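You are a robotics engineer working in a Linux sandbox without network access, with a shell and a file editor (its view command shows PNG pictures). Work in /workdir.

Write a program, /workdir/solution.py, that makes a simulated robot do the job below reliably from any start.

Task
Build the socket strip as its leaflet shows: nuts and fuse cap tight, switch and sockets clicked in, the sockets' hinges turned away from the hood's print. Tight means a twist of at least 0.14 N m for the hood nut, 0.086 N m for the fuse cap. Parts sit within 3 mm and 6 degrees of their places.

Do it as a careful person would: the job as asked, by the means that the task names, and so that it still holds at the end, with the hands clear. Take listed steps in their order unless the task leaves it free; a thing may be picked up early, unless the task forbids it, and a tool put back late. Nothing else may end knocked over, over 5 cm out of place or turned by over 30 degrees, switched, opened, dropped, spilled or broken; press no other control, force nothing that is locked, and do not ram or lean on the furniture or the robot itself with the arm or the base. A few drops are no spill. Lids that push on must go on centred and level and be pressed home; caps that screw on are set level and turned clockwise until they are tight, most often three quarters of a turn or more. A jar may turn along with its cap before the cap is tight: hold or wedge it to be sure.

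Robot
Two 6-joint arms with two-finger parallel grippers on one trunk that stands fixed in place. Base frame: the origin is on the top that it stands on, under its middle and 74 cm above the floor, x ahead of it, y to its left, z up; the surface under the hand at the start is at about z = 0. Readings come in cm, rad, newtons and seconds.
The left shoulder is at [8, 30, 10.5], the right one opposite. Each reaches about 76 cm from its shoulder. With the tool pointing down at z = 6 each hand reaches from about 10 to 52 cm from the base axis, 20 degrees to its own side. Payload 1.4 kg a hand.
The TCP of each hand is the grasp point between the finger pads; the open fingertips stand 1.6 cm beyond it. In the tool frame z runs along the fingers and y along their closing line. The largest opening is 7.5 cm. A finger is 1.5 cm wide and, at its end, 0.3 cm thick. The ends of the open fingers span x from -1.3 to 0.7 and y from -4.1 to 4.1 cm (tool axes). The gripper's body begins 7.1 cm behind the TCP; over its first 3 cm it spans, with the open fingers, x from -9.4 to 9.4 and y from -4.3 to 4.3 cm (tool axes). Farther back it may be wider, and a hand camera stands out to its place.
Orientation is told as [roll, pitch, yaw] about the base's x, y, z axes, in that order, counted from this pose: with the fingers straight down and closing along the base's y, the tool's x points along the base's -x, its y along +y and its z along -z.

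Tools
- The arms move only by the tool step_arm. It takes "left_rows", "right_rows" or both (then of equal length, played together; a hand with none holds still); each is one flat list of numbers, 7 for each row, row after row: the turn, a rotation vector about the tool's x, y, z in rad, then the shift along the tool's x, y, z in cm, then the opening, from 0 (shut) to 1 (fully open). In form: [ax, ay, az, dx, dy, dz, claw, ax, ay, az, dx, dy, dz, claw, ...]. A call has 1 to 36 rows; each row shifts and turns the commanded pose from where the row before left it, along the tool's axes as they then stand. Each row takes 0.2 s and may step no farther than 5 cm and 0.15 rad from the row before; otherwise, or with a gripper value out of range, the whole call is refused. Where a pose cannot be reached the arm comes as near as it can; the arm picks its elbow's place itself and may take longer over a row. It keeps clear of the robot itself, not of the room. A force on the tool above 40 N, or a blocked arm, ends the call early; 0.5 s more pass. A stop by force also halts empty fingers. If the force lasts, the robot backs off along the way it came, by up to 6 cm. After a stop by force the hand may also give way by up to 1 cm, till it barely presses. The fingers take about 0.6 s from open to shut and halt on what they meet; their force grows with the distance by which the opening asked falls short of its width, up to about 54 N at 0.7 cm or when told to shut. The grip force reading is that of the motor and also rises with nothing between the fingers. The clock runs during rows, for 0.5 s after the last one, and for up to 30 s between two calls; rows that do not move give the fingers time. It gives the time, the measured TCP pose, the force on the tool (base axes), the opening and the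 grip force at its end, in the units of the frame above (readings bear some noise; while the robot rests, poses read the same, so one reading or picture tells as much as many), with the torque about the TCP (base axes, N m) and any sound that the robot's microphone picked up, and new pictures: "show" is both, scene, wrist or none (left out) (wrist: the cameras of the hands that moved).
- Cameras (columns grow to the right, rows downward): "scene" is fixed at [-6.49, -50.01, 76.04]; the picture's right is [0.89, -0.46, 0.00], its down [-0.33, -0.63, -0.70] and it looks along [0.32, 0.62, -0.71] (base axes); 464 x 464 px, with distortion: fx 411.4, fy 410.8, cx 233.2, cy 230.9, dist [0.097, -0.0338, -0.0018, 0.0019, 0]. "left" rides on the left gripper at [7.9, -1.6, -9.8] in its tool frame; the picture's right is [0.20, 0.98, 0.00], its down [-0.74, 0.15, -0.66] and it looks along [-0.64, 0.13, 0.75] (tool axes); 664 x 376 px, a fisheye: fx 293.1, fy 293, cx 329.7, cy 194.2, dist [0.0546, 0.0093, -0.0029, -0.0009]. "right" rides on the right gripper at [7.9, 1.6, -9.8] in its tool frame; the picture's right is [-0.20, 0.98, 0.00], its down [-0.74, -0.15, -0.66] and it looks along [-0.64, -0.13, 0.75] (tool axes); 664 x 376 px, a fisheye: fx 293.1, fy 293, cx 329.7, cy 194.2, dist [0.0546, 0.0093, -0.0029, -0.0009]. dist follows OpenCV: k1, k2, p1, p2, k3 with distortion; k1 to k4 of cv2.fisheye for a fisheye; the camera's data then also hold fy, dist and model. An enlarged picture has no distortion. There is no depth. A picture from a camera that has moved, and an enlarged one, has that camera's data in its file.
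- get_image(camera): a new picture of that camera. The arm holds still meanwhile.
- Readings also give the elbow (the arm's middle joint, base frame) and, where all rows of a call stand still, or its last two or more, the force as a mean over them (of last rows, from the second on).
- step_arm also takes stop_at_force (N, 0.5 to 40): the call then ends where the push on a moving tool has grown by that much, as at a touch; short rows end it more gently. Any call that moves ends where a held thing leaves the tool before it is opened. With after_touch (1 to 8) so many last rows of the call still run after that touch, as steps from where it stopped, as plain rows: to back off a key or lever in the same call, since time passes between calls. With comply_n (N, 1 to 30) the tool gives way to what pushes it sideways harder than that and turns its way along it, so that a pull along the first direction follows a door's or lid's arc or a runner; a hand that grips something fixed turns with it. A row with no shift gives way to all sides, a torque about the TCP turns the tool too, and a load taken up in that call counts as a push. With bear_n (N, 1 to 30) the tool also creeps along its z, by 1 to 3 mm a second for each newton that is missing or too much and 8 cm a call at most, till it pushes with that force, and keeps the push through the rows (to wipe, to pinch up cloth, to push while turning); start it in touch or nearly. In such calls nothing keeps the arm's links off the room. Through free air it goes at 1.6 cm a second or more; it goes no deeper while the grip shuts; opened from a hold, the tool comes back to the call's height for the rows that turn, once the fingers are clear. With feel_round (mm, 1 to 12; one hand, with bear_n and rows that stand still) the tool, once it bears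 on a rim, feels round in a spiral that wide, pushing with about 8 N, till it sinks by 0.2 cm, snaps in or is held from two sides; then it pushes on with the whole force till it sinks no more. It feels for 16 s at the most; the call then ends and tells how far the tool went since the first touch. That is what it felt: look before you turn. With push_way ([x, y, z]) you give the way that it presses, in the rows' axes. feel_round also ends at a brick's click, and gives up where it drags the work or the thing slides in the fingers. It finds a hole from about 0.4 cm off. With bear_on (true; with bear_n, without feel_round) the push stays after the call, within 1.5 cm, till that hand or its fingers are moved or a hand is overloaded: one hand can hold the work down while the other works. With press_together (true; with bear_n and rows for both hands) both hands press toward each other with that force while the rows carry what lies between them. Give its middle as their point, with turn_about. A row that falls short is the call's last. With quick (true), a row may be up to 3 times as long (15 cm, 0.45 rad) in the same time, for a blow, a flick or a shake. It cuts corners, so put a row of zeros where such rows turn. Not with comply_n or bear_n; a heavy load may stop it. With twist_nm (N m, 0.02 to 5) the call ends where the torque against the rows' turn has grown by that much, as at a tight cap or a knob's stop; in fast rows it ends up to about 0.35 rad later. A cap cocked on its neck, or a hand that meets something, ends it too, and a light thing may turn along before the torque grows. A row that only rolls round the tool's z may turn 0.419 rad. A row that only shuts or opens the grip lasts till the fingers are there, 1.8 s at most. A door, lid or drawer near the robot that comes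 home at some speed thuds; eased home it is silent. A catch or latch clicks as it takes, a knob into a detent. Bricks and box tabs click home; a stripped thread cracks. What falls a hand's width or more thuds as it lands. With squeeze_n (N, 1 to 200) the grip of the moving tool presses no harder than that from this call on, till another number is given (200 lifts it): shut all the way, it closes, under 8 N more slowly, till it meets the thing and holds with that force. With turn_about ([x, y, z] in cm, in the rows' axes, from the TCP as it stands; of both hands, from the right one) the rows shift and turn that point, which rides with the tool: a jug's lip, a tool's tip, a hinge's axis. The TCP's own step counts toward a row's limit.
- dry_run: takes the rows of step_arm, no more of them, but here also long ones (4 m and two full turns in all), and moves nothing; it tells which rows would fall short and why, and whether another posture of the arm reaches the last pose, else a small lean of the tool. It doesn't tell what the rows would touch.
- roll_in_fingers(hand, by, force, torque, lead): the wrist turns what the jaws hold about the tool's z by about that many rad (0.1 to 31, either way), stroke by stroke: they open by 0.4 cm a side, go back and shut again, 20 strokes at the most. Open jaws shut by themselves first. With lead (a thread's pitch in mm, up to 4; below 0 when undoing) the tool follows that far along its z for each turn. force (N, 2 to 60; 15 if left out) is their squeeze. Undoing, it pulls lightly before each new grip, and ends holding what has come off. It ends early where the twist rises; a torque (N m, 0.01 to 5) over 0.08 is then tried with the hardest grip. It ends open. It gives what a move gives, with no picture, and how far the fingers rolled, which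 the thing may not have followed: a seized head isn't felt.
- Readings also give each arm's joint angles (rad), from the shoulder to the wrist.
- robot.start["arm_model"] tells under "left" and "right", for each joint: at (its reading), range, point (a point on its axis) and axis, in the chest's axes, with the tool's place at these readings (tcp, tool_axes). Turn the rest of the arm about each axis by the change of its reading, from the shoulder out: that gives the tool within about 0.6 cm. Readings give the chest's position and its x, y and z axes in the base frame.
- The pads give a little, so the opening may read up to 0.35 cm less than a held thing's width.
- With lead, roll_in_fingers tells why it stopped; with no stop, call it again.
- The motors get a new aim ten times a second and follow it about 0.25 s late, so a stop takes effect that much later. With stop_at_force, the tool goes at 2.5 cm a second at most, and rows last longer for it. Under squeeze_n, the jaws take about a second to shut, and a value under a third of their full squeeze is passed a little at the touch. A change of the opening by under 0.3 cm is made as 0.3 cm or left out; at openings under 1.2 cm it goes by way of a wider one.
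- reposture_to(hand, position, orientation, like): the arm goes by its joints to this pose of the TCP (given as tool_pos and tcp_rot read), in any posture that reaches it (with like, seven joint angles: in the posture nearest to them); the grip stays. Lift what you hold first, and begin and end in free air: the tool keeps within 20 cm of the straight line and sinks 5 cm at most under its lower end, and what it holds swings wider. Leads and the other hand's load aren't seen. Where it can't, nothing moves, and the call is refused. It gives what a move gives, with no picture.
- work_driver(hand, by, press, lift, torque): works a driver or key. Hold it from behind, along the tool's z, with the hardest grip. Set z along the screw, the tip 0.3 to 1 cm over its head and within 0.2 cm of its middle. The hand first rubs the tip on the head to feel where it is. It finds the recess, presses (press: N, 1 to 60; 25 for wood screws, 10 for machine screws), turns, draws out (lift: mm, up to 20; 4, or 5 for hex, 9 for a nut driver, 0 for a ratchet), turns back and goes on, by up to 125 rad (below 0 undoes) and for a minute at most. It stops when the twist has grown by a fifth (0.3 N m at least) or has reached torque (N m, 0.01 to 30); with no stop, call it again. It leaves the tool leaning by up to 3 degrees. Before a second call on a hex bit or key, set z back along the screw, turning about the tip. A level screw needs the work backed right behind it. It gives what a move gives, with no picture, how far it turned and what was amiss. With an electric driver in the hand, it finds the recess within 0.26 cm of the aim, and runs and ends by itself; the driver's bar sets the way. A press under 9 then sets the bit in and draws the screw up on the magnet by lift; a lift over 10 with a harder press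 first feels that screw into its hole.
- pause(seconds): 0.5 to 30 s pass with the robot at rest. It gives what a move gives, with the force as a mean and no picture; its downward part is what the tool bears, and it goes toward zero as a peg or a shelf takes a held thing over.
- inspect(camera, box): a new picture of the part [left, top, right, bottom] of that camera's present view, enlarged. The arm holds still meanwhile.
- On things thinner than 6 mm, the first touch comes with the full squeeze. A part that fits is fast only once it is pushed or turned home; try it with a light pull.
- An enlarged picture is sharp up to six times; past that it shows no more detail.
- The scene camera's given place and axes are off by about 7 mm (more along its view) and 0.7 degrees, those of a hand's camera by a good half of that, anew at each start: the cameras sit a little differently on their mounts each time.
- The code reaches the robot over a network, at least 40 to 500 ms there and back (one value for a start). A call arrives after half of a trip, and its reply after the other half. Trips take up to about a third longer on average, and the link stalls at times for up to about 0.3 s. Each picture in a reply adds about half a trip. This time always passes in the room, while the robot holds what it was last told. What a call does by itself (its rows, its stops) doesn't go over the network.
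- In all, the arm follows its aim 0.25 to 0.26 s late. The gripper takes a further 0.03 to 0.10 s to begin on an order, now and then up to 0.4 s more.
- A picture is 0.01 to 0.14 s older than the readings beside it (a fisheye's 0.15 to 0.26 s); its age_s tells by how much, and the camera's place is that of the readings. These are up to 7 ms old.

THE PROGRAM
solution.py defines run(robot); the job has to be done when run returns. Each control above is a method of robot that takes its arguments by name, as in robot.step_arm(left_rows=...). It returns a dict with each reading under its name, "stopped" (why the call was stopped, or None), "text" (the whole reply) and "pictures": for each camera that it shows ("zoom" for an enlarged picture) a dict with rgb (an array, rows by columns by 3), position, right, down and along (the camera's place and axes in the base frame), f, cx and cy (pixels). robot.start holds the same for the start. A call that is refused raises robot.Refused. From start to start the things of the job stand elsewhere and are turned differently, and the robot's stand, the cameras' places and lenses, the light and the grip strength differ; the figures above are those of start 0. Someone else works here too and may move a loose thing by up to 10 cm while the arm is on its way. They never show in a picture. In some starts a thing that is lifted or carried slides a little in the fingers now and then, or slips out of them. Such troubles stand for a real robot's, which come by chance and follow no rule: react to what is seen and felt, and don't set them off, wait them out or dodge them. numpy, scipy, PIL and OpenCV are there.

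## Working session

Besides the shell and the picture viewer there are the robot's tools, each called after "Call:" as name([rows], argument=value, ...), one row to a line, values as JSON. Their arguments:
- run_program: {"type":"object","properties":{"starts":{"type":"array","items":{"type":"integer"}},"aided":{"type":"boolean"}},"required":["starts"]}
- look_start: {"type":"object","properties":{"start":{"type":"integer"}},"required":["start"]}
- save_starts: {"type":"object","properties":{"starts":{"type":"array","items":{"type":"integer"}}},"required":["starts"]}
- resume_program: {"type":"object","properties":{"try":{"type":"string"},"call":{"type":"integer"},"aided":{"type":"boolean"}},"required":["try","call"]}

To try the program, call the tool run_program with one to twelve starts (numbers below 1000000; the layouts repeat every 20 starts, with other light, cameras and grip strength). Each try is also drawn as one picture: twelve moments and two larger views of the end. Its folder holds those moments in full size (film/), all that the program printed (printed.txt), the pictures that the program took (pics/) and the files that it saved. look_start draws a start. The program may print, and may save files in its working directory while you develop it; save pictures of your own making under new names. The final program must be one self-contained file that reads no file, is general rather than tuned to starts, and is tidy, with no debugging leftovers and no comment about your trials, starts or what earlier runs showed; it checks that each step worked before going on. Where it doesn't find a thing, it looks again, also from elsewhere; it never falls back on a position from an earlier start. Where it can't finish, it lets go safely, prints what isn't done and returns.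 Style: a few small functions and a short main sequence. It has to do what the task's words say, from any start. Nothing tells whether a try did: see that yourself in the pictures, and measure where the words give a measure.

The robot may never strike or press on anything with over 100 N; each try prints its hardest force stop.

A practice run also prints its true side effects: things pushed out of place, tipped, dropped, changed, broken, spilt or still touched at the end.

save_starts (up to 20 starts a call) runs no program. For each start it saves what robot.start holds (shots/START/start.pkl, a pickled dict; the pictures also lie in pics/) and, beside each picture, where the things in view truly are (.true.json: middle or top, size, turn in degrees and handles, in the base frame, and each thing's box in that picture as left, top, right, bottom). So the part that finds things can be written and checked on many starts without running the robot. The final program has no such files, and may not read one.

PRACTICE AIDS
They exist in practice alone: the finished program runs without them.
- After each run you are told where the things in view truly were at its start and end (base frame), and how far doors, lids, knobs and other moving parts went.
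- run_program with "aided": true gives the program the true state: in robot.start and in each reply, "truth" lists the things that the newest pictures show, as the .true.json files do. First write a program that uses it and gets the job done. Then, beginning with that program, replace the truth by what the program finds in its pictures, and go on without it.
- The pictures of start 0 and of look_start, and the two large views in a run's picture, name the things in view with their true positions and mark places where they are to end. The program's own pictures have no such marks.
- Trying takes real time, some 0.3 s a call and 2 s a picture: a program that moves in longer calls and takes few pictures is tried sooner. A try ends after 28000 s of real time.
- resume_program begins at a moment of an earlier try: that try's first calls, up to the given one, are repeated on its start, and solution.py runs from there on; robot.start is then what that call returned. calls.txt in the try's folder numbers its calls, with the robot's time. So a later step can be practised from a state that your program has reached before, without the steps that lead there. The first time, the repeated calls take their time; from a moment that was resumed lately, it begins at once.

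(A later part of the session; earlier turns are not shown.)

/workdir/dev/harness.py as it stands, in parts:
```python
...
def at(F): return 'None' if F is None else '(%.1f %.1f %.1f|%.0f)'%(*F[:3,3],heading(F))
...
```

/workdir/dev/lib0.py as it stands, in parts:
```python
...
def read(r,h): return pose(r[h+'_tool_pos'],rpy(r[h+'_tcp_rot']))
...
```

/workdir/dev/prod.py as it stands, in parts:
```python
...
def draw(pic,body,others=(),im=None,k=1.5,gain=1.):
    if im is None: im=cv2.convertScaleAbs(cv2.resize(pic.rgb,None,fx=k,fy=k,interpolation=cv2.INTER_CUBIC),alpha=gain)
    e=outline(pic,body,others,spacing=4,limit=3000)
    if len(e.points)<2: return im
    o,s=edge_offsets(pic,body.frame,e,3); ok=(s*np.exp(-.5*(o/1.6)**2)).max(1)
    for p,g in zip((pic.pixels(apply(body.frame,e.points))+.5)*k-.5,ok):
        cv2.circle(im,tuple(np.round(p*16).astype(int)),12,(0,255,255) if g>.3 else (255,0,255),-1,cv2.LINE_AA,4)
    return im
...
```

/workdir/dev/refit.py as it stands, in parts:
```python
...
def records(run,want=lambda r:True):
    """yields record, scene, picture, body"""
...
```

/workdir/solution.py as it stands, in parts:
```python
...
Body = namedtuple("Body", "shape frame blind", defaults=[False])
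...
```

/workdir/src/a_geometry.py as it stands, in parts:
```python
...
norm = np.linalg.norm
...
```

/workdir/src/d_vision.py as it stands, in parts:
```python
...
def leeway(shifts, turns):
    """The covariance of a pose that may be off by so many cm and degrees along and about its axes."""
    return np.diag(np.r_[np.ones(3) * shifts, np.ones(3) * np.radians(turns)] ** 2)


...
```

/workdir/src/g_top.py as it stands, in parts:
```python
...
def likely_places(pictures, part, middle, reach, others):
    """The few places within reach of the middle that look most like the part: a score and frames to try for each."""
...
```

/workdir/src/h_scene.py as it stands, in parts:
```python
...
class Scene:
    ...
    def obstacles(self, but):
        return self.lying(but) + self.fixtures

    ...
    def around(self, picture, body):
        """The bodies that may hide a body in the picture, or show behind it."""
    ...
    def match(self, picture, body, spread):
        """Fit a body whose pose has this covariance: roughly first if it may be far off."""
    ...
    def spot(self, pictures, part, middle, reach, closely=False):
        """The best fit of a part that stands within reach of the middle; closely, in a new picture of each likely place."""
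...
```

```bash
cd /workdir; cat src/m_fit.py src/n_fasten.py src/o_main.py; cat dev/harness.py dev/build.py
```

```text
# ---------------------------------------------------------------- bringing parts into their seats

# Heights over the seat at which a part first meets it and at which it comes to rest, and the spacing of trial spots.
# A part with a square foot goes in with one corner first: that corner, its dips in degrees and how far inside it starts.
Fitting = namedtuple("Fitting", "entry rest spacing corner dips insets", defaults=[(0, 0)] * 3)
FITS = {
    "bar": Fitting(0.58, 0, 0),
    "gland": Fitting(1.8, 0, 0.06, (0.13, 1.29), (12, 8), (0.14, 0.25)),
    "block": Fitting(0.5, 0, 0.06, (0.9, 1.9), (10, 5), (0.25, 0.25)),
    "hood": Fitting(1.9, 0, 0.1),
    "nut": Fitting(1.7, 0.6, 0.08),
    "fuse": Fitting(2.63, 1.6, 0.06),
    "cap": Fitting(0.76, 0.55, 0.055),
    "switch": Fitting(1.78, 0.7, 0.06, (0.98, 1.39), (8, 6), (0.25, 0.25)),
    "socket": Fitting(1.33, 0.2, 0.07),
}


def seat_picture(scene, arm, part):
    return arm.picture(apply(scene.strip.frame @ part.seat, (0, 0, 0.5 + FITS[part.kind].entry)),
                       min(max(part.radius + 2, 6), 12))


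def look_at_seat(scene, arm, part, least=FAIR):
    """A picture of a part's seat, and where that is."""
    picture = seat_picture(scene, arm, part)
    scene.calibration.forget(scene.strip, 0.4, 2)
    strip = scene.measure(picture, scene.strip, least)
    if strip.quality < least:
        raise Failure("the strip is not where it was")
    return picture, strip.frame @ part.seat


def sight(scene, arm, least=FAIR):
    """Look at the load and the strip together; returns where the load's seat is."""
    picture, goal = look_at_seat(scene, arm, arm.load, least)
    if not measure_load(scene, picture, 0.1, 0.7):
        look_at_load(scene, arm)
    return goal


def seating(scene, arm, part, heights):
    """Look for a part that was let go at these heights over its seat; returns the seat and its pose from there."""
    picture, goal = look_at_seat(scene, arm, part)
    fit = best(scene.match(picture, Body(part.shape, goal @ shift(z=z)), leeway([0.23, 0.2, 0.23], 3)) for z in heights)
    if fit.quality < FAIR:
        part.frame, part.entered = flat(goal), False
        raise Failure(f"the {part.name} is not to be seen at its seat")
    part.frame = fit.frame
    return goal, inv(goal) @ fit.frame


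def trace(arm, goal, tool, places, step=0.1, size=1.2):
    """Shake the tool along a line of places; they are shifts of its pose in the goal's frame."""
    places = np.array(places, float)
    way = [np.linspace(a, b, 2 + int(norm(b - a) / step))[1:] for a, b in zip(places, places[1:])]
    arm.play(shaking([arm.solve(goal @ shift(*place) @ tool) for place in np.vstack(way)], size, size))


def approach(scene, arm):
    """Carry the load to its seat; the hood stays to one side, as it would hide the strip."""
    part = arm.load
    over = shift(z=FITS[part.kind].entry + 1) @ scene.strip.frame @ part.seat @ inv(arm.grip)
    if part.kind == "hood":
        side = scene.strip.frame[:3, 1] * np.sign(scene.strip.frame[:3, 1] @ (arm.chain.foot - over[:3, 3]))
        over = raised(arm, shift(*8 * side) @ over, 6.7)
    travel(arm, over)


def hover(scene, arm):
    """Bring the load over its seat; returns where that is. In doubt, the strip is looked for from higher up."""
    approach(scene, arm)
    try:
        goal = sight(scene, arm, SURE)
    except Failure:
        search(scene, scene.strip)
        approach(scene, arm)
        goal = sight(scene, arm)
    if arm.load.kind == "hood":
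        move(arm, raised(arm, goal @ inv(arm.grip), 6.4))
        trace(arm, goal, inv(arm.grip), [(0, 0, 6), (0, 0, FITS["hood"].entry + 0.5)], 0.3)
    return goal


def is_fast(scene, arm):
    """Pull lightly at the load and set it back; returns whether the strip came along with it."""
    def height():
        picture = seat_picture(scene, arm, arm.load)
        strip = scene.match(picture, scene.strip.body, leeway([0.2, 0.2, 0.35], [2, 2, 1]))
        return (inv(strip.frame) @ picture.tool @ arm.grip)[2, 3]
    before, start = height(), arm.tool
    ease_up(arm, 0.9)
    gained = height() - before
    arm.play(shaking(straight(arm, arm.tool, shift(z=-0.1) @ start, 0.25), 1.2, 0.8))
    return gained < 0.3


def level_way(top, bottom):
    return [shift(z=z) for z in [top] * 4 + list(np.linspace(top, bottom, 8))]


def corner_way(fit, sides):
    """Poses over the seat: a corner dips in, slides into the mouth's corner, and the part comes upright."""
    keys = np.array([(-1, 0.35, 1), (-1, -0.3, 1), (0.5, -0.35, 1), (0.6, -0.65, 0), (0.3, -0.75, 0)])
    corner, insets, dips = np.multiply(sides, [fit.corner, fit.insets, fit.dips])
    way = []
    for share in [0] * 5 + list(np.linspace(0, 4, 30)):
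        inset, z, dip = (np.interp(share, range(5), column) for column in keys.T)
        way.append(shift(*corner + inset * insets, fit.entry + z) @ spin(-dip * dips[1], dip * dips[0]) @ shift(*-corner))
    return way


def corner_ways(scene, arm, goal):
    """The ways in with a corner first for which the hand has room, the best first."""
    part, fit = arm.load, FITS[arm.load.kind]
    ways = [corner_way(fit, sides) for sides in itertools.product((1, -1), repeat=2)]
    costs = [risk(scene, arm, part, goal @ shift(z=0.15) @ way[12] @ inv(arm.grip), arm.width) for way in ways]
    upright = level_way(fit.entry + 0.4, fit.entry - 0.75)
    return [ways[index] for index in np.argsort(costs) if costs[index] < np.inf] or [upright]


def peck(arm, goal, spot, way):
    """Follow a way down on a spot of the goal with the load; returns where it has got to."""
    arm.play(shaking([arm.solve(goal @ shift(*spot) @ frame @ inv(arm.grip)) for frame in way], 1.8, 1.3))
    return (inv(goal) @ arm.tool @ arm.grip)[:3, 3]


def spiral(count, spacing):
    return spacing * np.sqrt(count) * np.array([np.cos(2.4 * count), np.sin(2.4 * count)])


def tip_in(scene, arm, goal):
    """Get a square foot into the mouth of its seat, one corner first; returns where the seat is."""
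    fit, ways = FITS[arm.load.kind], corner_ways(scene, arm, goal)
    for tries in range(8):
        peck(arm, goal, spiral(tries // 2, fit.spacing), ways[tries % len(ways)])
        goal = sight(scene, arm)
        if (inv(goal) @ arm.tool @ arm.grip)[2, 3] < fit.entry - 0.33:
            return goal
    raise Failure(f"the {arm.load.name} does not enter its seat")


def tap_round(arm, goal):
    """Tap spot after spot with the load; returns where the seat is, and whether the load went into its mouth.

    How far a small part is from the camera is seen poorly, so the height of its first touch corrects that."""
    part, fit = arm.load, FITS[arm.load.kind]
    ray = (arm.tool @ arm.mount - arm.tool @ arm.grip)[:3, 3] * (part.radius < 2)
    drop, way = min(0.6 * (fit.entry - fit.rest), 0.33), level_way(fit.entry + 0.4, fit.entry - 0.75)
    for tries in range(13 if part.kind == "cap" else 8):
        error = peck(arm, goal, spiral(max(tries - 1, 0), fit.spacing), way)[2] - fit.entry
        if error < -(drop if tries else 1.5 * drop):
            return goal, True
        if ray.any() and (error > 0.1 or not tries):
            goal = shift(*ray * error / ray[2]) @ goal
    return goal, False


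def tap_in(scene, arm, goal):
    """Get the load into the mouth of its seat; returns where that is. The cap is in once its thread holds it."""
    for _ in range(3):
        goal, entered = tap_round(arm, goal)
        if is_fast(scene, arm) if arm.load.kind == "cap" else entered:
            return goal
        goal = hover(scene, arm)
    raise Failure(f"the {arm.load.name} does not enter its seat")


def sink(arm, goal):
    """Work the load down from the mouth of its seat; returns whether it got to where it comes to rest."""
    fit, misses = FITS[arm.load.kind], 0
    place = (inv(goal) @ arm.tool @ arm.grip)[:3, 3]
    while place[2] > fit.rest + 0.2 and misses < 10:
        way = level_way(place[2] + 0.3 * (misses > 0), max(place[2] - 0.7, fit.rest - 0.4))
        reached = peck(arm, goal, place[:2] + spiral(misses, fit.spacing), way)
        place, misses = (reached, 0) if reached[2] < max(place[2] - 0.25, fit.rest + 0.2) else (place, misses + 1)
    return not misses


def insert(scene, arm):
    """Bring the load from wherever it is into its seat; returns whether it went all the way down."""
    goal = (tip_in if any(FITS[arm.load.kind].dips) else tap_in)(scene, arm, hover(scene, arm))
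    return arm.load.kind == "cap" or sink(arm, goal)
# ---------------------------------------------------------------- the ways in which parts are fitted

TWIST = 0.2  # N m at which a nut or the cap is left
SNAP_FORCES = (34, 40, 44)


def lay_bar(scene, arm, part):
    """Set a bar on its slots and nudge it till its own weight drops it in, one end after the other."""
    goal, side = hover(scene, arm), np.sign(arm.grip[0, 0])
    held = inv(arm.grip)
    tool = pointing((held[0, 3], 0, 0.85 + FINGERTIP), heading(held @ DOWN))
    x, touch = -0.2 * side, held[2, 3] + FITS["bar"].entry - tool[2, 3]
    trace(arm, goal, tool, [(x, 0, touch + 1), (x, 0, touch + 0.4), (x, 0, touch - 0.1)], 0.07, 1.6)
    arm.load = None
    for _ in range(6):
        set_fingers(arm, 1.0)
        trace(arm, goal, tool, [(x, y, 0) for y in (0, 0.6, -0.6, 0.6, 0)], 0.12)
        goal, off = seating(scene, arm, part, [0.3])
        if off[2, 3] < 0.36 and abs(off[2, 0]) < 0.024 and abs(off[0, 3]) < 0.15:
            return ease_up(arm, 1.5)
        side = -np.sign(off[2, 0]) if abs(off[2, 0]) > 0.024 else -np.sign(off[0, 3])
        x = (inv(goal) @ arm.tool)[0, 3] - tool[0, 3]
        push = side * 0.55 - off[0, 3] if abs(off[2, 0]) > 0.024 else side * 0.35 - off[0, 3]
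        set_fingers(arm, 0, squeeze_n=6)
        trace(arm, goal, tool, [(x, 0, 0), (x + push, 0, 0)], 0.08)
        x += push - 0.15 * side
    raise Failure(f"the {part.name} does not drop into its slots")


def set_in(scene, arm, part):
    """Fit a part that its own weight takes home."""
    insert(scene, arm)
    let_go(arm)
    _, off = seating(scene, arm, part, [0, 0.5])
    if norm(off[:2, 3]) > 0.3 or off[2, 3] > 0.3:
        raise Failure(f"the {part.name} has not gone home")


def set_hood(scene, arm, part):
    if not insert(scene, arm):
        raise Failure("the hood does not go down")
    scene.strip.frame = flat(arm.tool @ arm.grip @ inv(part.seat))
    let_go(arm)


def start_in(scene, arm, part):
    """Leave the part in its seat to be fastened, unless it is there from an earlier attempt."""
    if not part.entered:
        insert(scene, arm)
        let_go(arm)
        part.entered = True


def come_over(arm, tool):
    if norm((arm.tool - tool)[:2, 3]) > 2:
        travel(arm, tool)


def stroke(arm, point, width, yaws):
    """Grip a knob at the point and turn it through the yaws, pressing down so that the strip cannot turn along.

    Returns whether the twist rose on the way."""
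    now = np.mean(yaws) + wrap(heading(arm.tool @ DOWN) - np.mean(yaws))
    back = np.linspace(now, yaws[0], 2 + int(abs(now - yaws[0]) / 8))
    arm.play([arm.solve(pointing(point, yaw)) for yaw in back] + shaking([arm.solve(pointing(point, yaws[0]))] * 5, 1.8, 0.6))
    set_fingers(arm, 0, squeeze_n=HARDEST)
    if abs(arm.width + 0.1 - width) > 0.4:
        raise Failure("the fingers missed the knob")
    route = [pushing(arm, arm.solve(pointing(point, yaw)), 22) for yaw in yaws]
    arm.play(route[:1] * 2)
    stopped = not arm.play(route, twist_nm=TWIST)
    arm.play([arm.read])
    set_fingers(arm, width + 1.2)
    return stopped


def screw_on(scene, arm, part):
    """Fit a nut or the cap: it is tight when it is down and the twist rises again at once in a slow stroke."""
    hold, stopped = HOLDS[part.kind][0], False
    start_in(scene, arm, part)
    arm.opening = hold.width + 1.2
    over = apply(scene.strip.frame @ part.seat, (0, 0, 2.6 + FINGERTIP))
    come_over(arm, pointing(over, yaw_span(arm, over)[1]))
    for count in range(24):
        if stopped or count % 4 == 0:
            goal, off = seating(scene, arm, part, [0, 0.4])
            point = apply(goal, (0, 0, hold.tips[2] + 0.1 + FINGERTIP))
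            first, *_, last = yaw_span(arm, point)
        if not stopped or off[2, 3] > 0.3:
            stopped = stroke(arm, point, hold.width, np.arange(first, last, -7.5))
        elif stopped := stroke(arm, point, hold.width, np.arange(50, -50, -3) + (first + last) / 2):
            return ease_up(arm, 2.3)
    raise Failure(f"the {part.name} does not get tight")


def snap(scene, arm):
    """Press the load home till it holds against a light pull."""
    for force in SNAP_FORCES:
        press(arm, force)
        if is_fast(scene, arm):
            return let_go(arm)
    raise Failure(f"the {arm.load.name} does not click in")


def snap_socket(scene, arm, _):
    insert(scene, arm)
    set_fingers(arm, 0, squeeze_n=HARDEST)
    snap(scene, arm)


def snap_switch(scene, arm, part):
    """The switch is carried by its rim, but pressed home by its top, with the fingertips on the rim."""
    tool = tool_for(Hold((0, 0, 2.1), heading(inv(arm.grip) @ DOWN), 2.4))
    start_in(scene, arm, part)
    arm.opening = 4
    come_over(arm, scene.strip.frame @ part.seat @ shift(z=1.5) @ tool)
    goal, off = seating(scene, arm, part, [0.1, 0.6])
    grasp(arm, goal @ shift(z=max(off[2, 3], 0)) @ tool, 2.4, HARDEST)
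    arm.load, arm.grip = part, inv(arm.tool) @ part.frame
    snap(scene, arm)


FITTERS = {"bar": lay_bar, "gland": set_in, "block": set_in, "hood": set_hood, "nut": screw_on, "fuse": set_in,
           "cap": screw_on, "switch": snap_switch, "socket": snap_socket}
# ---------------------------------------------------------------- the job


def take_stock(scene, part):
    """After a mishap: get the hands up and clear, note a part that has left the fingers, and find the strip again."""
    for arm in scene.arms:
        if arm.load and part.entered:
            release(arm)
        elif arm.load and arm.width < HOLDS[part.kind][0].width / 3:
            part.frame, arm.load = flat(arm.tool @ arm.grip), None
        if not arm.load and arm.opening < arm.width:
            set_fingers(arm, min(arm.width + 1, WIDEST))
        if lowest(arm, arm.tool) < 6:
            ease_up(arm, min(6.5 - lowest(arm, arm.tool), 3))
            travel(arm, raised(arm, arm.tool))
    search(scene, scene.strip)


def mount(scene, part):
    arm = None
    for attempt in range(5):
        try:
            if attempt:
                take_stock(scene, part)
            arm = arm if part.entered else fetch(scene, part)
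            FITTERS[part.kind](scene, arm, part)
            return scene.seat(part)
        except (Failure, scene.robot.Refused) as failure:
            print(f"{part.name}: {failure}")
    raise Failure(f"the {part.name} could not be fitted")


def withdraw(scene):
    """Put down whatever is still held and fold the arms up."""
    for arm in scene.arms:
        with contextlib.suppress(Failure, scene.robot.Refused):
            if arm.load:
                put_down(scene, arm, max(free_places(scene, arm.load), key=lambda place: arm.room(place @ inv(arm.grip))))
            park(arm)


def run(robot):
    scene = Scene(robot)
    try:
        survey(scene)
        for part in scene.kit:
            mount(scene, part)
        print("The socket strip is built.")
    except (Failure, robot.Refused) as failure:
        print(f"Stopped: {failure}. Not fitted:", ", ".join(part.name for part in scene.kit if part not in scene.seated))
    withdraw(scene)
# dev helpers for runs: exec after prod.py
import re,pickle,time,traceback,sys
KIND={'strip base':'base','brown bus bar':'brown bar','green bus bar':'green bar','blue bus bar':'blue bar','terminal block':'block','strip gland':'gland','strip hood':'hood','cartridge fuse':'fuse','hood nut':'nut','snap-in socket':'socket','rocker switch':'switch','fuse cap':'cap'}
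def part_frame(t):
    n=KIND[t['name']]; F=shift(*t['centre'][:2])@spin(z=t['yaw'])
    if n=='gland': F=F@spin(z=90)@shift(x=1.31)
    if n=='fuse': F=F@shift(z=.4)
    return F
def aided(scene,things):
    for t in things:
        if t['name'] in KIND:
            for p in scene.parts:
                if p.name==KIND[t['name']] and p.frame is None:
                    p.frame=part_frame(t); scene.calibration.forget(p,.3,3)
                    if p.kind=='fuse': scene.holder.frame=flat(p.frame); scene.calibration.forget(scene.holder,.3,3)
                    break
    x,y=scene.strip.frame[:2,3]
    if scene.workplace is None: scene.set_workplace(shift(49.6,6.3) if x<28 else shift(54.8,11.5 if y<17 else 21.5 if y<25 else 31.5))
    scene.spots=[(x+a,y+b,0) for b,w in((28,1),(10,-1),(-8,1),(-26,-1)) for a in(-18,-2,14)[::w]]
def _pack(r):
    r=dict(r); r['pictures']={k:dict(v,rgb=cv2.imencode('.png',v['rgb'],[16,1])[1]) for k,v in (r.get('pictures') or {}).items()}; return r
def _unpack(r):
    for v in r['pictures'].values(): v['rgb']=cv2.imdecode(v['rgb'],1)
    return r
def heard(text): return [l for l in text.split('\n') if l.strip() and not re.match(r'(t|left_[\w ]+|right_[\w ]+|chest \w+|truth|(left|right) joints allow.*):',l)]
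class Tap:
    """wraps the robot: counts and logs calls"""
    def __init__(s,robot,first=0,quiet=False):
        s.robot=robot; s.start=robot.start; s.Refused=robot.Refused; s.n=first; s.t=0; s.truth=None; s.quiet=quiet
        s.f=open('trace.txt','w'); s.log=open('/dev/null' if quiet else 'log.pkl','wb'); pickle.dump(_pack(robot.start),s.log)
        global TAP; TAP=s
    def __getattr__(s,name):
        f=getattr(s.robot,name)
        def call(**k):
            try: r=f(**k)
            except s.Refused as e:
                s.n+=1; pickle.dump((s.n,name,k,str(e)),s.log); s.say('REFUSED',name,e); res('REFUSED',name,str(e)[:200]); raise
            s.truth=r.get('truth') or s.truth; s.n+=1; s.t=r.get('t',s.t)
            if not s.quiet: pickle.dump((s.n,name,k,_pack(r)),s.log); s.log.flush()
            if name not in('inspect','get_image'):
                h='left' if 'left_rows' in k or k.get('hand')=='left' else 'right'
                o={a:(len(b)//7 if 'rows' in a else b) for a,b in k.items() if a not in('position','orientation')}
                s.say(name,o,'t',r.get('t'),r.get(h+'_tool_pos'),'F',r.get(h+'_ft_force'),'w',r.get(h+'_gripper_width'),' | '.join(heard(r['text']))[:400])
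                if name=='step_arm' and (r['stopped'] and 'twist' not in r['stopped'] or 'sound' in r['text'] or 'out of reach' in r['text']): res('   !',' | '.join(heard(r['text']))[:200])
            return r
        return call
    def say(s,*a): print(f'[{s.n}]',*a,file=s.f,flush=True)
TAP=None
def res(*a):
    if TAP: print(f'[{TAP.n} {TAP.t:.0f}s]',*a,file=open('res.txt','a')); TAP.say('RES',*a)
def vec(F):
    e=twist(F); return '(%+.0f %+.0f %+.0f|%+.1f %+.1f %+.1f)'%(*e[:3]*100,*np.degrees(e[3:]))
def at(F): return 'None' if F is None else '(%.1f %.1f %.1f|%.0f)'%(*F[:3,3],heading(F))
def state(scene):
    P=scene.parts; C=scene.calibration
    return dict(start=scene.first,arms=[{k:(P.index(v) if k=='load' and v else v) for k,v in a.__dict__.items() if k not in('robot','chain','lens','partner')} for a in scene.arms],
        frames=[p.frame for p in P],seats=[p.seat for p in P],seated=[P.index(p) for p in scene.seated],spread=C.spread.copy(),last=[C.last[a] for a in scene.arms],
        station=scene.workplace,spots=scene.spots,extra={k:v for k,v in scene.__dict__.items() if isinstance(v,(int,float,np.ndarray))})
def checkpoint(scene,name=''):
    if not TAP.quiet: pickle.dump(state(scene),open(f'state{TAP.n}.pkl','wb'))
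    res('==== CHECKPOINT',name)
def restore(robot,st):
    now=robot.start; robot.start=st['start']; scene=Scene(robot); P=scene.parts
    for a,d,l in zip(scene.arms,st['arms'],st['last']):
        a.__dict__.update(d); a.load=P[d['load']] if d['load'] is not None else None; scene.calibration.last[a]=l
    for p,s in zip(P,st['seats']): p.seat=s
    for i in st['seated']: scene.seat(P[i])
    for p,f in zip(P,st['frames']): p.frame=f
    scene.calibration.spread=st['spread']; scene.set_workplace(st['station']); scene.spots=st['spots']; scene.__dict__.update(st['extra'])
    return scene
def resume(robot,run,n,quiet=False): return restore(Tap(robot,n,quiet),pickle.load(open(f'/workdir/runs/{run}/state{n}.pkl','rb')))
def hook(name,owner=None):
    def deco(g):
        f=getattr(owner,name) if owner else globals()[name]
        def w(*a,**k): return g(f,*a,**k)
        if owner: setattr(owner,name,w)
        else:
            globals()[name]=w
            for k,v in FITTERS.items():
                if v is f: FITTERS[k]=w
    return deco
@hook('__init__',Scene)
def _(f,self,robot): f(self,robot); self.first=dict(robot.start)
DRAW=True
@hook('match',Scene)
def _(f,self,picture,body,spread):
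    fit=f(self,picture,body,spread)
    if TAP and DRAW:
        name=([p.name for p in self.parts if p.shape is body.shape] or ['x'])[0]; d=twist(inv(body.frame)@fit.frame)
        TAP.say(f'  fit {name} q={fit.quality:.2f} n={fit.count} d={d[:3].round(2)} {np.degrees(d[3:]).round(1)}')
        A=picture.arm; pickle.dump(dict(n=picture.n,hand=A.hand,eye=picture.frame,tool=picture.tool,width=picture.width,name=name,prior=body.frame,spread=spread,frame=fit.frame,q=fit.quality,
            load=A.load and self.parts.index(A.load),grip=A.grip,frames=[p.frame for p in self.parts],seats=[p.seat for p in self.parts],seated=[self.parts.index(p) for p in self.seated],truth=TAP.truth,why=sys._getframe(3).f_code.co_name+'/'+sys._getframe(2).f_code.co_name),open('fits.pkl','ab'))
        b=body._replace(frame=fit.frame); picture.im=draw(picture,b,self.around(picture,b),getattr(picture,'im',None),k=1)
        cv2.imwrite(f'fit{picture.n:04d}.jpg',picture.im[...,::-1],[1,90])
    return fit
@hook('picture',Arm)
def _(f,self,*a):
    p=f(self,*a); p.n=TAP.n if TAP else 0; return p
def mute(f,*a,**k):
    global DRAW; old,DRAW=DRAW,False
    try: return f(*a,**k)
    finally: DRAW=old
@hook('spot',Scene)
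def _(f,self,pictures,part,*a,**k):
    fit=mute(f,self,pictures,part,*a,**k)
    if TAP: TAP.say(f'  spot {part.name} q={fit.quality:.2f} n={fit.count}',at(fit.frame))
    return fit
@hook('place',Scene)
def _(f,self,part,*a): mute(f,self,part,*a); res('place',part.name,at(part.frame))
@hook('find_fingers')
def _(f,p):
    m=p.arm.mount; ok=f(p); res('fingers',p.arm.hand,ok,vec(inv(m)@p.arm.mount)); return ok
@hook('sight')
def _(f,scene,arm,*a):
    b0=scene.strip.frame; g=f(scene,arm,*a)
    res('  sight',vec(inv(g)@arm.tool@arm.grip),'base',(scene.strip.frame-b0)[:2,3].round(1),'w',arm.width); return g
@hook('seating')
def _(f,scene,arm,part,heights):
    b0=scene.strip.frame; g,o=f(scene,arm,part,heights); res('  seating',vec(o),'base',(scene.strip.frame-b0)[:2,3].round(1)); return g,o
@hook('pick')
def _(f,scene,part,grip):
    res('pick',part.name,at(part.frame),grip.arm.hand,'cost %.1f'%grip.cost,'yaw',grip.hold.yaw,'tilt',grip.tilt,'lean',grip.lean,'to',at(grip.goal)); f(scene,part,grip)
    res('   grip off',vec(holding(part,grip)@grip.arm.grip),'w',grip.arm.width)
@hook('reach_for')
def _(f,scene,part,grip,least):
    b=part.frame; ok=f(scene,part,grip,least)
    if not ok: res('   ELSEWHERE',part.name,at(b),'->',at(part.frame))
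    return ok
@hook('find_workplace')
def _(f,scene,pics): f(scene,pics); res('workplace',at(scene.workplace))
@hook('peck')
def _(f,arm,*a):
    p=f(arm,*a); res('    peck %+.0f %+.0f %+.0f F%.0f'%(*p*100,arm.reading('ft_force')[2])); return p
@hook('stroke')
def _(f,arm,point,width,yaws):
    s=f(arm,point,width,yaws); res('    stroke %.0f..%.0f'%(yaws[0],yaws[-1]),'STOP at %.0f'%heading(arm.tool@DOWN) if s else ''); return s
@hook('is_fast')
def _(f,scene,arm):
    s=f(scene,arm); res('  fast',s); return s
@hook('search')
def _(f,scene,part): res('SEARCH',part.name); return f(scene,part)
@hook('mount')
def _(f,scene,part): checkpoint(scene,part.name); return f(scene,part)
@hook('__init__',Failure)
def _(f,self,*a):
    f(self,*a)
    if 'too short' not in a[0] and 'rise' not in a[0]: res('FAILURE',*a)
_run=run
def run(robot):
    t0=time.process_time(); _run(Tap(robot)); res('END cpu %.0f'%(time.process_time()-t0))
def go_on(scene):
    try:
        for part in scene.kit:
            if part not in scene.seated: mount(scene,part)
        print('built')
    except Failure as e: print('Stopped',e)
    withdraw(scene); res('END')
# python3 dev/build.py [clean|log]: writes solution.py
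import glob,sys,ast,builtins,symtable
parts=[open(f).read().strip('\n') for f in sorted(glob.glob('/workdir/src/[a-z]_*.py'))]
text='\n\n\n'.join(parts)+'\n'
top=symtable.symtable(text,'s','exec'); known={s.get_name() for s in top.get_symbols() if s.is_assigned() or s.is_imported() or s.is_namespace()}|set(dir(builtins)); used=set()
def walk(t):
    for s in t.get_symbols():
        if s.is_referenced() and (s.is_global() or t is top):
            used.add(s.get_name())
            if s.get_name() not in known: print('UNDEFINED',s.get_name(),'in',t.get_name())
    for c in t.get_children(): walk(c)
walk(top); print('unused:',sorted(known-used-set(dir(builtins))),'lines',text.count('\n'),'longest',max(map(len,text.split('\n'))))
mode=sys.argv[1] if sys.argv[1:] else ''
if mode=='clean': open('/workdir/solution.py','w').write(text)
if mode=='log':
    prod=open('/workdir/dev/prod.py').read(); draw=prod[prod.index('np.set_print'):prod.index('def truth')]
    open('/workdir/solution.py','w').write(text+'\n\n'+draw+open('/workdir/dev/harness.py').read())
```

```bash
cd /workdir; cat dev/refit.py dev/test_survey.py dev/sub.py dev/mock.py; cat dev/prod.py | head -60; ls runs/*/fits.pkl; ls runs/036_start101 | head -20
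```

```text
# offline: the fits of a run with their pictures and the scene as it stood
exec(open('/workdir/dev/survey.py').read())
def unpickle(f):
    f=open(f,'rb')
    while True:
        try: yield pickle.load(f)
        except EOFError: return
def records(run,want=lambda r:True):
    """yields record, scene, picture, body"""
    log=read_log(run); start=_unpack(next(log))
    class R: pass
    R.start=start
    if 'arm_model' not in start: R.start=pickle.load(open('/workdir/shots/0/start.pkl','rb'))
    scene=Scene(R); arms={a.hand:a for a in scene.arms}; P=scene.parts; n=-1
    for r in unpickle(f'/workdir/runs/{run}/fits.pkl'):
        if not want(r): continue
        while n<r['n']:
            n,nm,k,reply=next(log)
            if not isinstance(reply,str) and 'left_tool_pos' in reply:
                for a in scene.arms: a.note(reply)
        if 'zoom' in reply['pictures'] and reply['pictures']['zoom']['rgb'].ndim<3: _unpack(reply)
        for p,s in zip(P,r['seats']): p.seat=s
        for i in r['seated']:
            if P[i] not in scene.seated: scene.seat(P[i])
        for p,f in zip(P,r['frames']): p.frame=f
        A=arms[r['hand']]
        for a in scene.arms: a.load=None
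        A.load=P[r['load']] if r['load'] else None; A.grip=r['grip']; A.tool_at=lambda q,t=r['tool']:t; A.mount=inv(r['tool'])@r['eye']; A.reply=dict(A.reply,**{A.hand+'_gripper_width':r['width']})
        pic=HandPicture(A,reply['pictures']['zoom']); pic.n=n
        same=[p for p in P if p.name==r['name'] and p not in scene.seated]
        part=A.load if A.load in same else min(same,key=lambda p:99 if p.frame is None else norm((p.frame-r['prior'])[:3,3]))
        r['part']=part
        yield r,scene,pic,Body(part.shape,r['prior'])
exec(open('/workdir/dev/survey.py').read())
RUNS=[(f'013_start{n}',99) for n in(0,2,5,7,9,12,17,19)]+[(f'035_start{n}',0) for n in(101,104,105,109,112,119)]+[(f'036_start{n}',0) for n in(124,125,129,132,139)]
if sys.argv[1:]: RUNS=[(r.split('/')[-1],0) for a in sys.argv[1:] for r in sorted(glob.glob('/workdir/runs/'+a))]
def one(a):
    run,last=a; n=int(run.split('start')[1]); t0=time.process_time()
    if not last: last=min(int(l[1:].split()[0]) for l in open(f'/workdir/runs/{run}/res.txt') if 'place hood' in l)
    scene,pics=load_pictures(run,last); T=truth(n); want={}
    for t in T:
        if t['name'] in KIND: want.setdefault(KIND[t['name']].replace('fuse','holder'),[]).append(flat(part_frame(t)))
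    fit=scene.spot(pics,scene.strip,want['base'][0][:3,3]+[2,3,0],18); out=[run[:3]+'/%d base %.2f'%(n,fit.quality)]
    scene.place(scene.strip,fit.frame,pics); find_workplace(scene,pics)
    for part in [p for kind in SEARCH_ORDER for p in scene.parts if p.kind==kind]:
        args=(pics,part,apply(scene.workplace,WORK_AREA[0])[:2],WORK_AREA[1]); fit=scene.spot(*args)
        def right(F,yaw=True):
            part.frame=F; ok=any(norm(apply(F,part.centre)[:2]-apply(W,part.centre)[:2])<2.2 and (not yaw or part.is_near(W,9,20)) for W in want.get(part.name,[])); part.frame=None; return ok
        ok=fit.frame is not None and right(fit.frame)
        if not ok or fit.quality<SURE:
            rank=[i for i,(s,F) in enumerate(likely_places(*args,scene.obstacles(part))) if right(F[0],False)]
            out.append('%s %s%.2f%s%s'%(part.name,'' if ok else 'WRONG ' if part.name in want else '?',fit.quality,'' if ok else at(fit.frame),rank))
        if fit.quality>GOOD: scene.place(part,fit.frame,pics)
    find_workplace(scene,pics)
    return ', '.join(out)+' | wp '+at(scene.workplace)+' cpu%.0f'%(time.process_time()-t0)
from multiprocessing import Pool
for l in Pool(2).imap(one,RUNS): print(l,flush=True)
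def sub(f,*pairs):
    f='/workdir/'+f; s=open(f).read()
    for a,b in zip(pairs[::2],pairs[1::2]):
        assert s.count(a)==1,(f,s.count(a),a); s=s.replace(a,b)
    open(f,'w').write(s)
def cut(f,start,end,new):
    """replace from the text start up to (not including) the text end (None: to the end)"""
    f='/workdir/'+f; s=open(f).read(); assert s.count(start)==1,(f,s.count(start),start); i=s.index(start); j=len(s) if end is None else s.index(end,i+1)
    open(f,'w').write(s[:i]+new+s[j:])
# logic-only dry run: perfect kinematics, no contact, perfect fits
exec(open('/workdir/dev/prod.py').read()); exec(open('/workdir/dev/harness.py').read())
class Mock:
    class Refused(Exception): pass
    def __init__(s,n):
        s.start=pickle.load(open(f'/workdir/shots/{n}/start.pkl','rb')); s.r={k:v for k,v in s.start.items() if k!='pictures'}; s.t=0; s.n=dict(step=0,inspect=0,dry=0)
        s.ch={h:Chain(s.start,h) for h in('left','right')}; s.cmd={}; s.q={}
        for h in s.ch: s.q[h]=np.array(s.r[h+'_joint angles'])[JOINTS]; s.cmd[h]=s.ch[h].tool(s.q[h])
        s.r.update(stopped=None,text='',pictures={}); s.width=1; s.twist=0
    def step_arm(s,**k):
        h='left' if 'left_rows' in k else 'right'; rows=np.reshape(k[h+'_rows'],(-1,7)); assert 1<=len(rows)<=36 and np.isfinite(rows).all()
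        for r in rows:
            assert norm(r[:3])<=.15 and norm(r[3:6])<=5 and 0<=r[6]<=1,r
            s.cmd[h]=s.cmd[h]@pose(r[3:6],r[:3])
        q=s.ch[h].polish(s.cmd[h],s.ch[h].solve(s.cmd[h])); F=s.cmd[h]; s.t+=.2*len(rows)+.8; s.n['step']+=1
        j=np.zeros(7); j[JOINTS]=q; s.r.update({h+'_joint angles':j,h+'_tool_pos':F[:3,3],h+'_tcp_rot':Rotation.from_matrix((F@DOWN)[:3,:3]).as_euler('xyz'),h+'_gripper_width':rows[-1,6]*7.5 or s.width,'t':s.t})
        s.twist+='twist_nm' in k
        return dict(s.r,stopped='twist' if 'twist_nm' in k and s.twist%10 in(9,0) else None)
    def reposture_to(s,**k): return dict(s.r)
    def dry_run(s,**k):
        rows=np.reshape(list(k.values())[0],(-1,7)); assert len(rows)<=36,len(rows); s.n['dry']+=1; return dict(text='ok')
    def inspect(s,camera,box):
        assert 0<=box[0]<box[2]<=664 and 0<=box[1]<box[3]<=376,box; s.n['inspect']+=1
        return dict(text='',pictures=dict(zoom=dict(rgb=np.full((664,664,3),120,np.uint8),f=500.,cx=332.,cy=332.)))
if __name__=='__main__':
    n=int(sys.argv[1]); os.makedirs('/tmp/rp',exist_ok=True); os.chdir('/tmp/rp'); open('res.txt','w'); M=Mock(n); scene=Scene(Tap(M,0,True)); aided(scene,truth(n))
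    Scene.match=lambda self,picture,body,spread: Fit(body.frame,.85,100,inv(spread)*4)
    @hook('grasp')
    def _(f,arm,tool,width,sq): M.width=width; return f(arm,tool,width,sq)
    @hook('is_fast')
    def _(f,*a): f(*a); return True
    for A in scene.arms: A.reset_aim(); park(A)
    for p in scene.spots[::-1]+[None]: res('view',p,[(x.arm.hand,x.eye.round(),x.tool[:3,3].round(),x.tool[:3,2].round(1)) for x in view(scene,[p] if p else scene.strip.ends(scene.strip.frame))])
    for part in scene.kit:
        if part.frame is not None: mount(scene,part)
    withdraw(scene); print(M.t,M.n)
# loads the production modules into the caller's globals:  exec(open('/workdir/dev/prod.py').read())
import glob,pickle,json,sys,os,time
sys.path.insert(0,'/workdir/dev')
_src=globals().get('SRC','/workdir/src')
for _f in sorted(glob.glob(_src+'/[a-z]_*.py')): exec(compile(open(_f).read(),_f,'exec'))
from mont import mont
np.set_printoptions(precision=3,suppress=True,linewidth=200)
def draw(pic,body,others=(),im=None,k=1.5,gain=1.):
    if im is None: im=cv2.convertScaleAbs(cv2.resize(pic.rgb,None,fx=k,fy=k,interpolation=cv2.INTER_CUBIC),alpha=gain)
    e=outline(pic,body,others,spacing=4,limit=3000)
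    if len(e.points)<2: return im
    o,s=edge_offsets(pic,body.frame,e,3); ok=(s*np.exp(-.5*(o/1.6)**2)).max(1)
    for p,g in zip((pic.pixels(apply(body.frame,e.points))+.5)*k-.5,ok):
        cv2.circle(im,tuple(np.round(p*16).astype(int)),12,(0,255,255) if g>.3 else (255,0,255),-1,cv2.LINE_AA,4)
    return im
def truth(s):
    out=[]
    for c in ('scene','left','right'):
        for t in json.load(open(f'/workdir/shots/{s%20}/pics/000_{c}.true.json'))['things']:
            if not any(o['name']==t['name'] and o['centre']==t['centre'] for o in out): out.append(t)
    return out
class Recorder:
    """wraps the robot and logs every call"""
    def __init__(s,robot): s.robot=robot; s.start=robot.start; s.Refused=robot.Refused; s.log=[]
    def __getattr__(s,name):
        f=getattr(s.robot,name)
        def call(**k):
            r=f(**k); s.log.append((name,k,dict(r))); return r
        return call
    def save(s,**extra): pickle.dump(dict(start=dict(s.start),log=s.log,**extra),open('log.pkl','wb'))
runs/036_start124/fits.pkl
runs/036_start125/fits.pkl
runs/036_start129/fits.pkl
runs/036_start132/fits.pkl
runs/036_start139/fits.pklls: cannot access 'runs/036_start101': No such file or directory
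```

```bash
cd /workdir; export OMP_NUM_THREADS=1; cat dev/survey.py; cat > /tmp/x.py <<'E'
exec(open('/workdir/dev/refit.py').read())
for run in (124,125,129,132,139):
    for r,scene,pic,body in records(f'036_start{run}',lambda r:r['name'] in('gland','block') and 'confirm' in r['why'] and 'measure' not in r['why']):
        part=r['part']; mid=part.middle; nut=[p for p in scene.parts if p.kind=='nut'][0]; nf=nut.frame
        a=scene.spot([pic],part,mid,2.5); f=part.frame; part.frame=None
        b=scene.spot([pic],nut,mid,2.5); part.frame=f
        print(run,r['n'],r['name'],'old %.2f'%r['q'],'own %.2f n%d'%(a.quality,a.count),'nut %.2f n%d'%(b.quality,b.count),'f/d %.0f'%(pic.f/norm(pic.eye-mid)))
E
python3 /tmp/x.py
```

```text
# offline: recorded surveys
exec(open('/workdir/dev/prod.py').read()); exec(open('/workdir/dev/harness.py').read()); exec(open('/workdir/dev/fake.py').read())
def load_pictures(run,last=50):
    """scene and the wide pictures of a recorded run up to a call"""
    if run.startswith('013'):
        D=pickle.load(open(f'/workdir/runs/{run}/log.pkl','rb')); start=D['start']; log=[(0,*e) for e in D['log']]
    else:
        log=read_log(run); start=_unpack(next(log)); log=((n,nm,k,_unpack(r)) for n,nm,k,r in itertools.takewhile(lambda e:e[0]<=last,log) if not isinstance(r,str))
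    class R: pass
    R.start=start; scene=Scene(R); arms={a.hand:a for a in scene.arms}; pics=[]
    for n,name,k,r in log:
        if 'left_tool_pos' in r:
            for a in arms.values(): a.note(r)
        if name=='inspect' and k['camera'] in arms: pics.append(HandPicture(arms[k['camera']],r['pictures']['zoom'])); pics[-1].n=n
    for a in scene.arms:
        z=[p for p in pics if p.arm is a]; p=max(z,key=lambda p:p.f) if run.startswith('013') else z[0]; find_fingers(p); pics.remove(p)
    for p in pics: p.update()
    return scene,pics
def topview(pics,z,x0,x1,y0,y1,s=8):
    X,Y=np.meshgrid(np.arange(x1,x0,-1/s),np.arange(y1,y0,-1/s),indexing='ij'); P=np.stack([X,Y,np.full_like(X,z)],-1)
    best=np.zeros(X.shape); out=np.zeros((*X.shape,3),np.uint8)
    for p in pics:
        w=visibility(p,P); c=cv2.remap(p.rgb,p.pixels(P).astype(np.float32),None,cv2.INTER_LINEAR); out[w>best]=c[w>best]; best=np.maximum(best,w)
    im=out; ov=im.copy()
    for x in range(int(np.ceil(x0/10))*10,int(x1),10): cv2.line(ov,(0,int((x1-x)*s)),(9999,int((x1-x)*s)),(255,0,0)); cv2.putText(im,str(x),(2,int((x1-x)*s)-2),0,.45,(255,255,0))
    for y in range(int(np.ceil(y0/10))*10,int(y1),10): cv2.line(ov,(int((y1-y)*s),0),(int((y1-y)*s),9999),(255,0,0)); cv2.putText(im,str(y),(int((y1-y)*s)+2,12),0,.45,(255,255,0))
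    return cv2.addWeighted(im,.7,ov,.3,0)
124 189 gland old 0.71 own 0.68 n398 nut 0.19 n202 f/d 73
124 208 block old 0.79 own 0.63 n282 nut 0.00 n0 f/d 71
124 221 block old 0.74 own 0.72 n372 nut 0.09 n201 f/d 72
125 209 gland old 0.78 own 0.72 n329 nut 0.32 n198 f/d 72
125 228 block old 0.73 own 0.21 n308 nut 0.00 n0 f/d 72
132 140 gland old 0.59 own 0.00 n0 nut 0.20 n138 f/d 72
132 154 gland old 0.62 own 0.58 n335 nut 0.38 n195 f/d 72
132 176 block old 0.76 own 0.18 n381 nut 0.00 n0 f/d 72
139 251 gland old 0.24 own 0.00 n0 nut 0.00 n0 f/d 73
139 269 gland old 0.18 own 0.00 n0 nut 0.07 n231 f/d 72
139 291 gland old 0.31 own 0.00 n0 nut 0.06 n228 f/d 72
139 297 gland old 0.17 own 0.00 n0 nut 0.00 n0 f/d 72
139 307 gland old 0.30 own 0.00 n0 nut 0.00 n0 f/d 73
139 399 gland old 0.47 own 0.00 n0 nut 0.00 n0 f/d 73
139 410 gland old 0.26 own 0.00 n0 nut 0.00 n0 f/d 73
139 422 gland old 0.52 own 0.00 n0 nut 0.00 n0 f/d 72
```

```bash
cd /workdir; export OMP_NUM_THREADS=1; cat > /tmp/x.py <<'E'
exec(open('/workdir/dev/refit.py').read())
ims=[]
for run,n in ((125,228),(132,176),(132,140)):
    for r,scene,pic,body in records(f'036_start{run}',lambda r:r['n']==n and 'measure' not in r['why']):
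        part=r['part']; mid=part.middle
        L=likely_places([pic],part,mid[:2],2.5,scene.obstacles(part))
        print(run,n,at(part.frame),[(round(float(s),2),at(F[0])) for s,F in L])
        for s,F in L[:1]:
            print(['%.2f'%scene.match(pic,Body(part.shape,f),leeway([.5,.5,.15],[1.2,1.2,10])).quality for f in F])
        fit=scene.match(pic,body,r['spread']); print(fit.quality,at(fit.frame))
        im=draw(pic,body._replace(frame=fit.frame),scene.around(pic,body),k=1); im[pic.free==0]//=2; ims.append(im); break
cv2.imwrite('/tmp/a.png',np.hstack(ims)[...,::-1])
E
python3 /tmp/x.py
```

```text
125 228 (28.6 43.3 0.0|63) [(0.39, '(29.0 43.4 0.0|45)')]
['0.16', '0.56', '0.15', '0.17', '0.20', '0.15']
0.6749590949886948 (29.3 43.4 -0.2|62)
132 176 (29.8 50.8 0.0|-147) [(0.42, '(29.2 50.5 0.0|45)')]
['0.15', '0.17', '0.14', '0.19', '0.13', '0.17']
0.722494883132446 (29.6 50.7 -0.2|-148)
132 140 (10.3 46.4 0.0|76) [(0.11, '(10.6 46.1 0.0|0)')]
['0.13', '0.10', '0.52', '0.52', '0.12', '0.10', '0.16', '0.13', '0.16', '0.16', '0.11', '0.17']
0.541329963426391 (9.6 46.7 -0.0|75)
```

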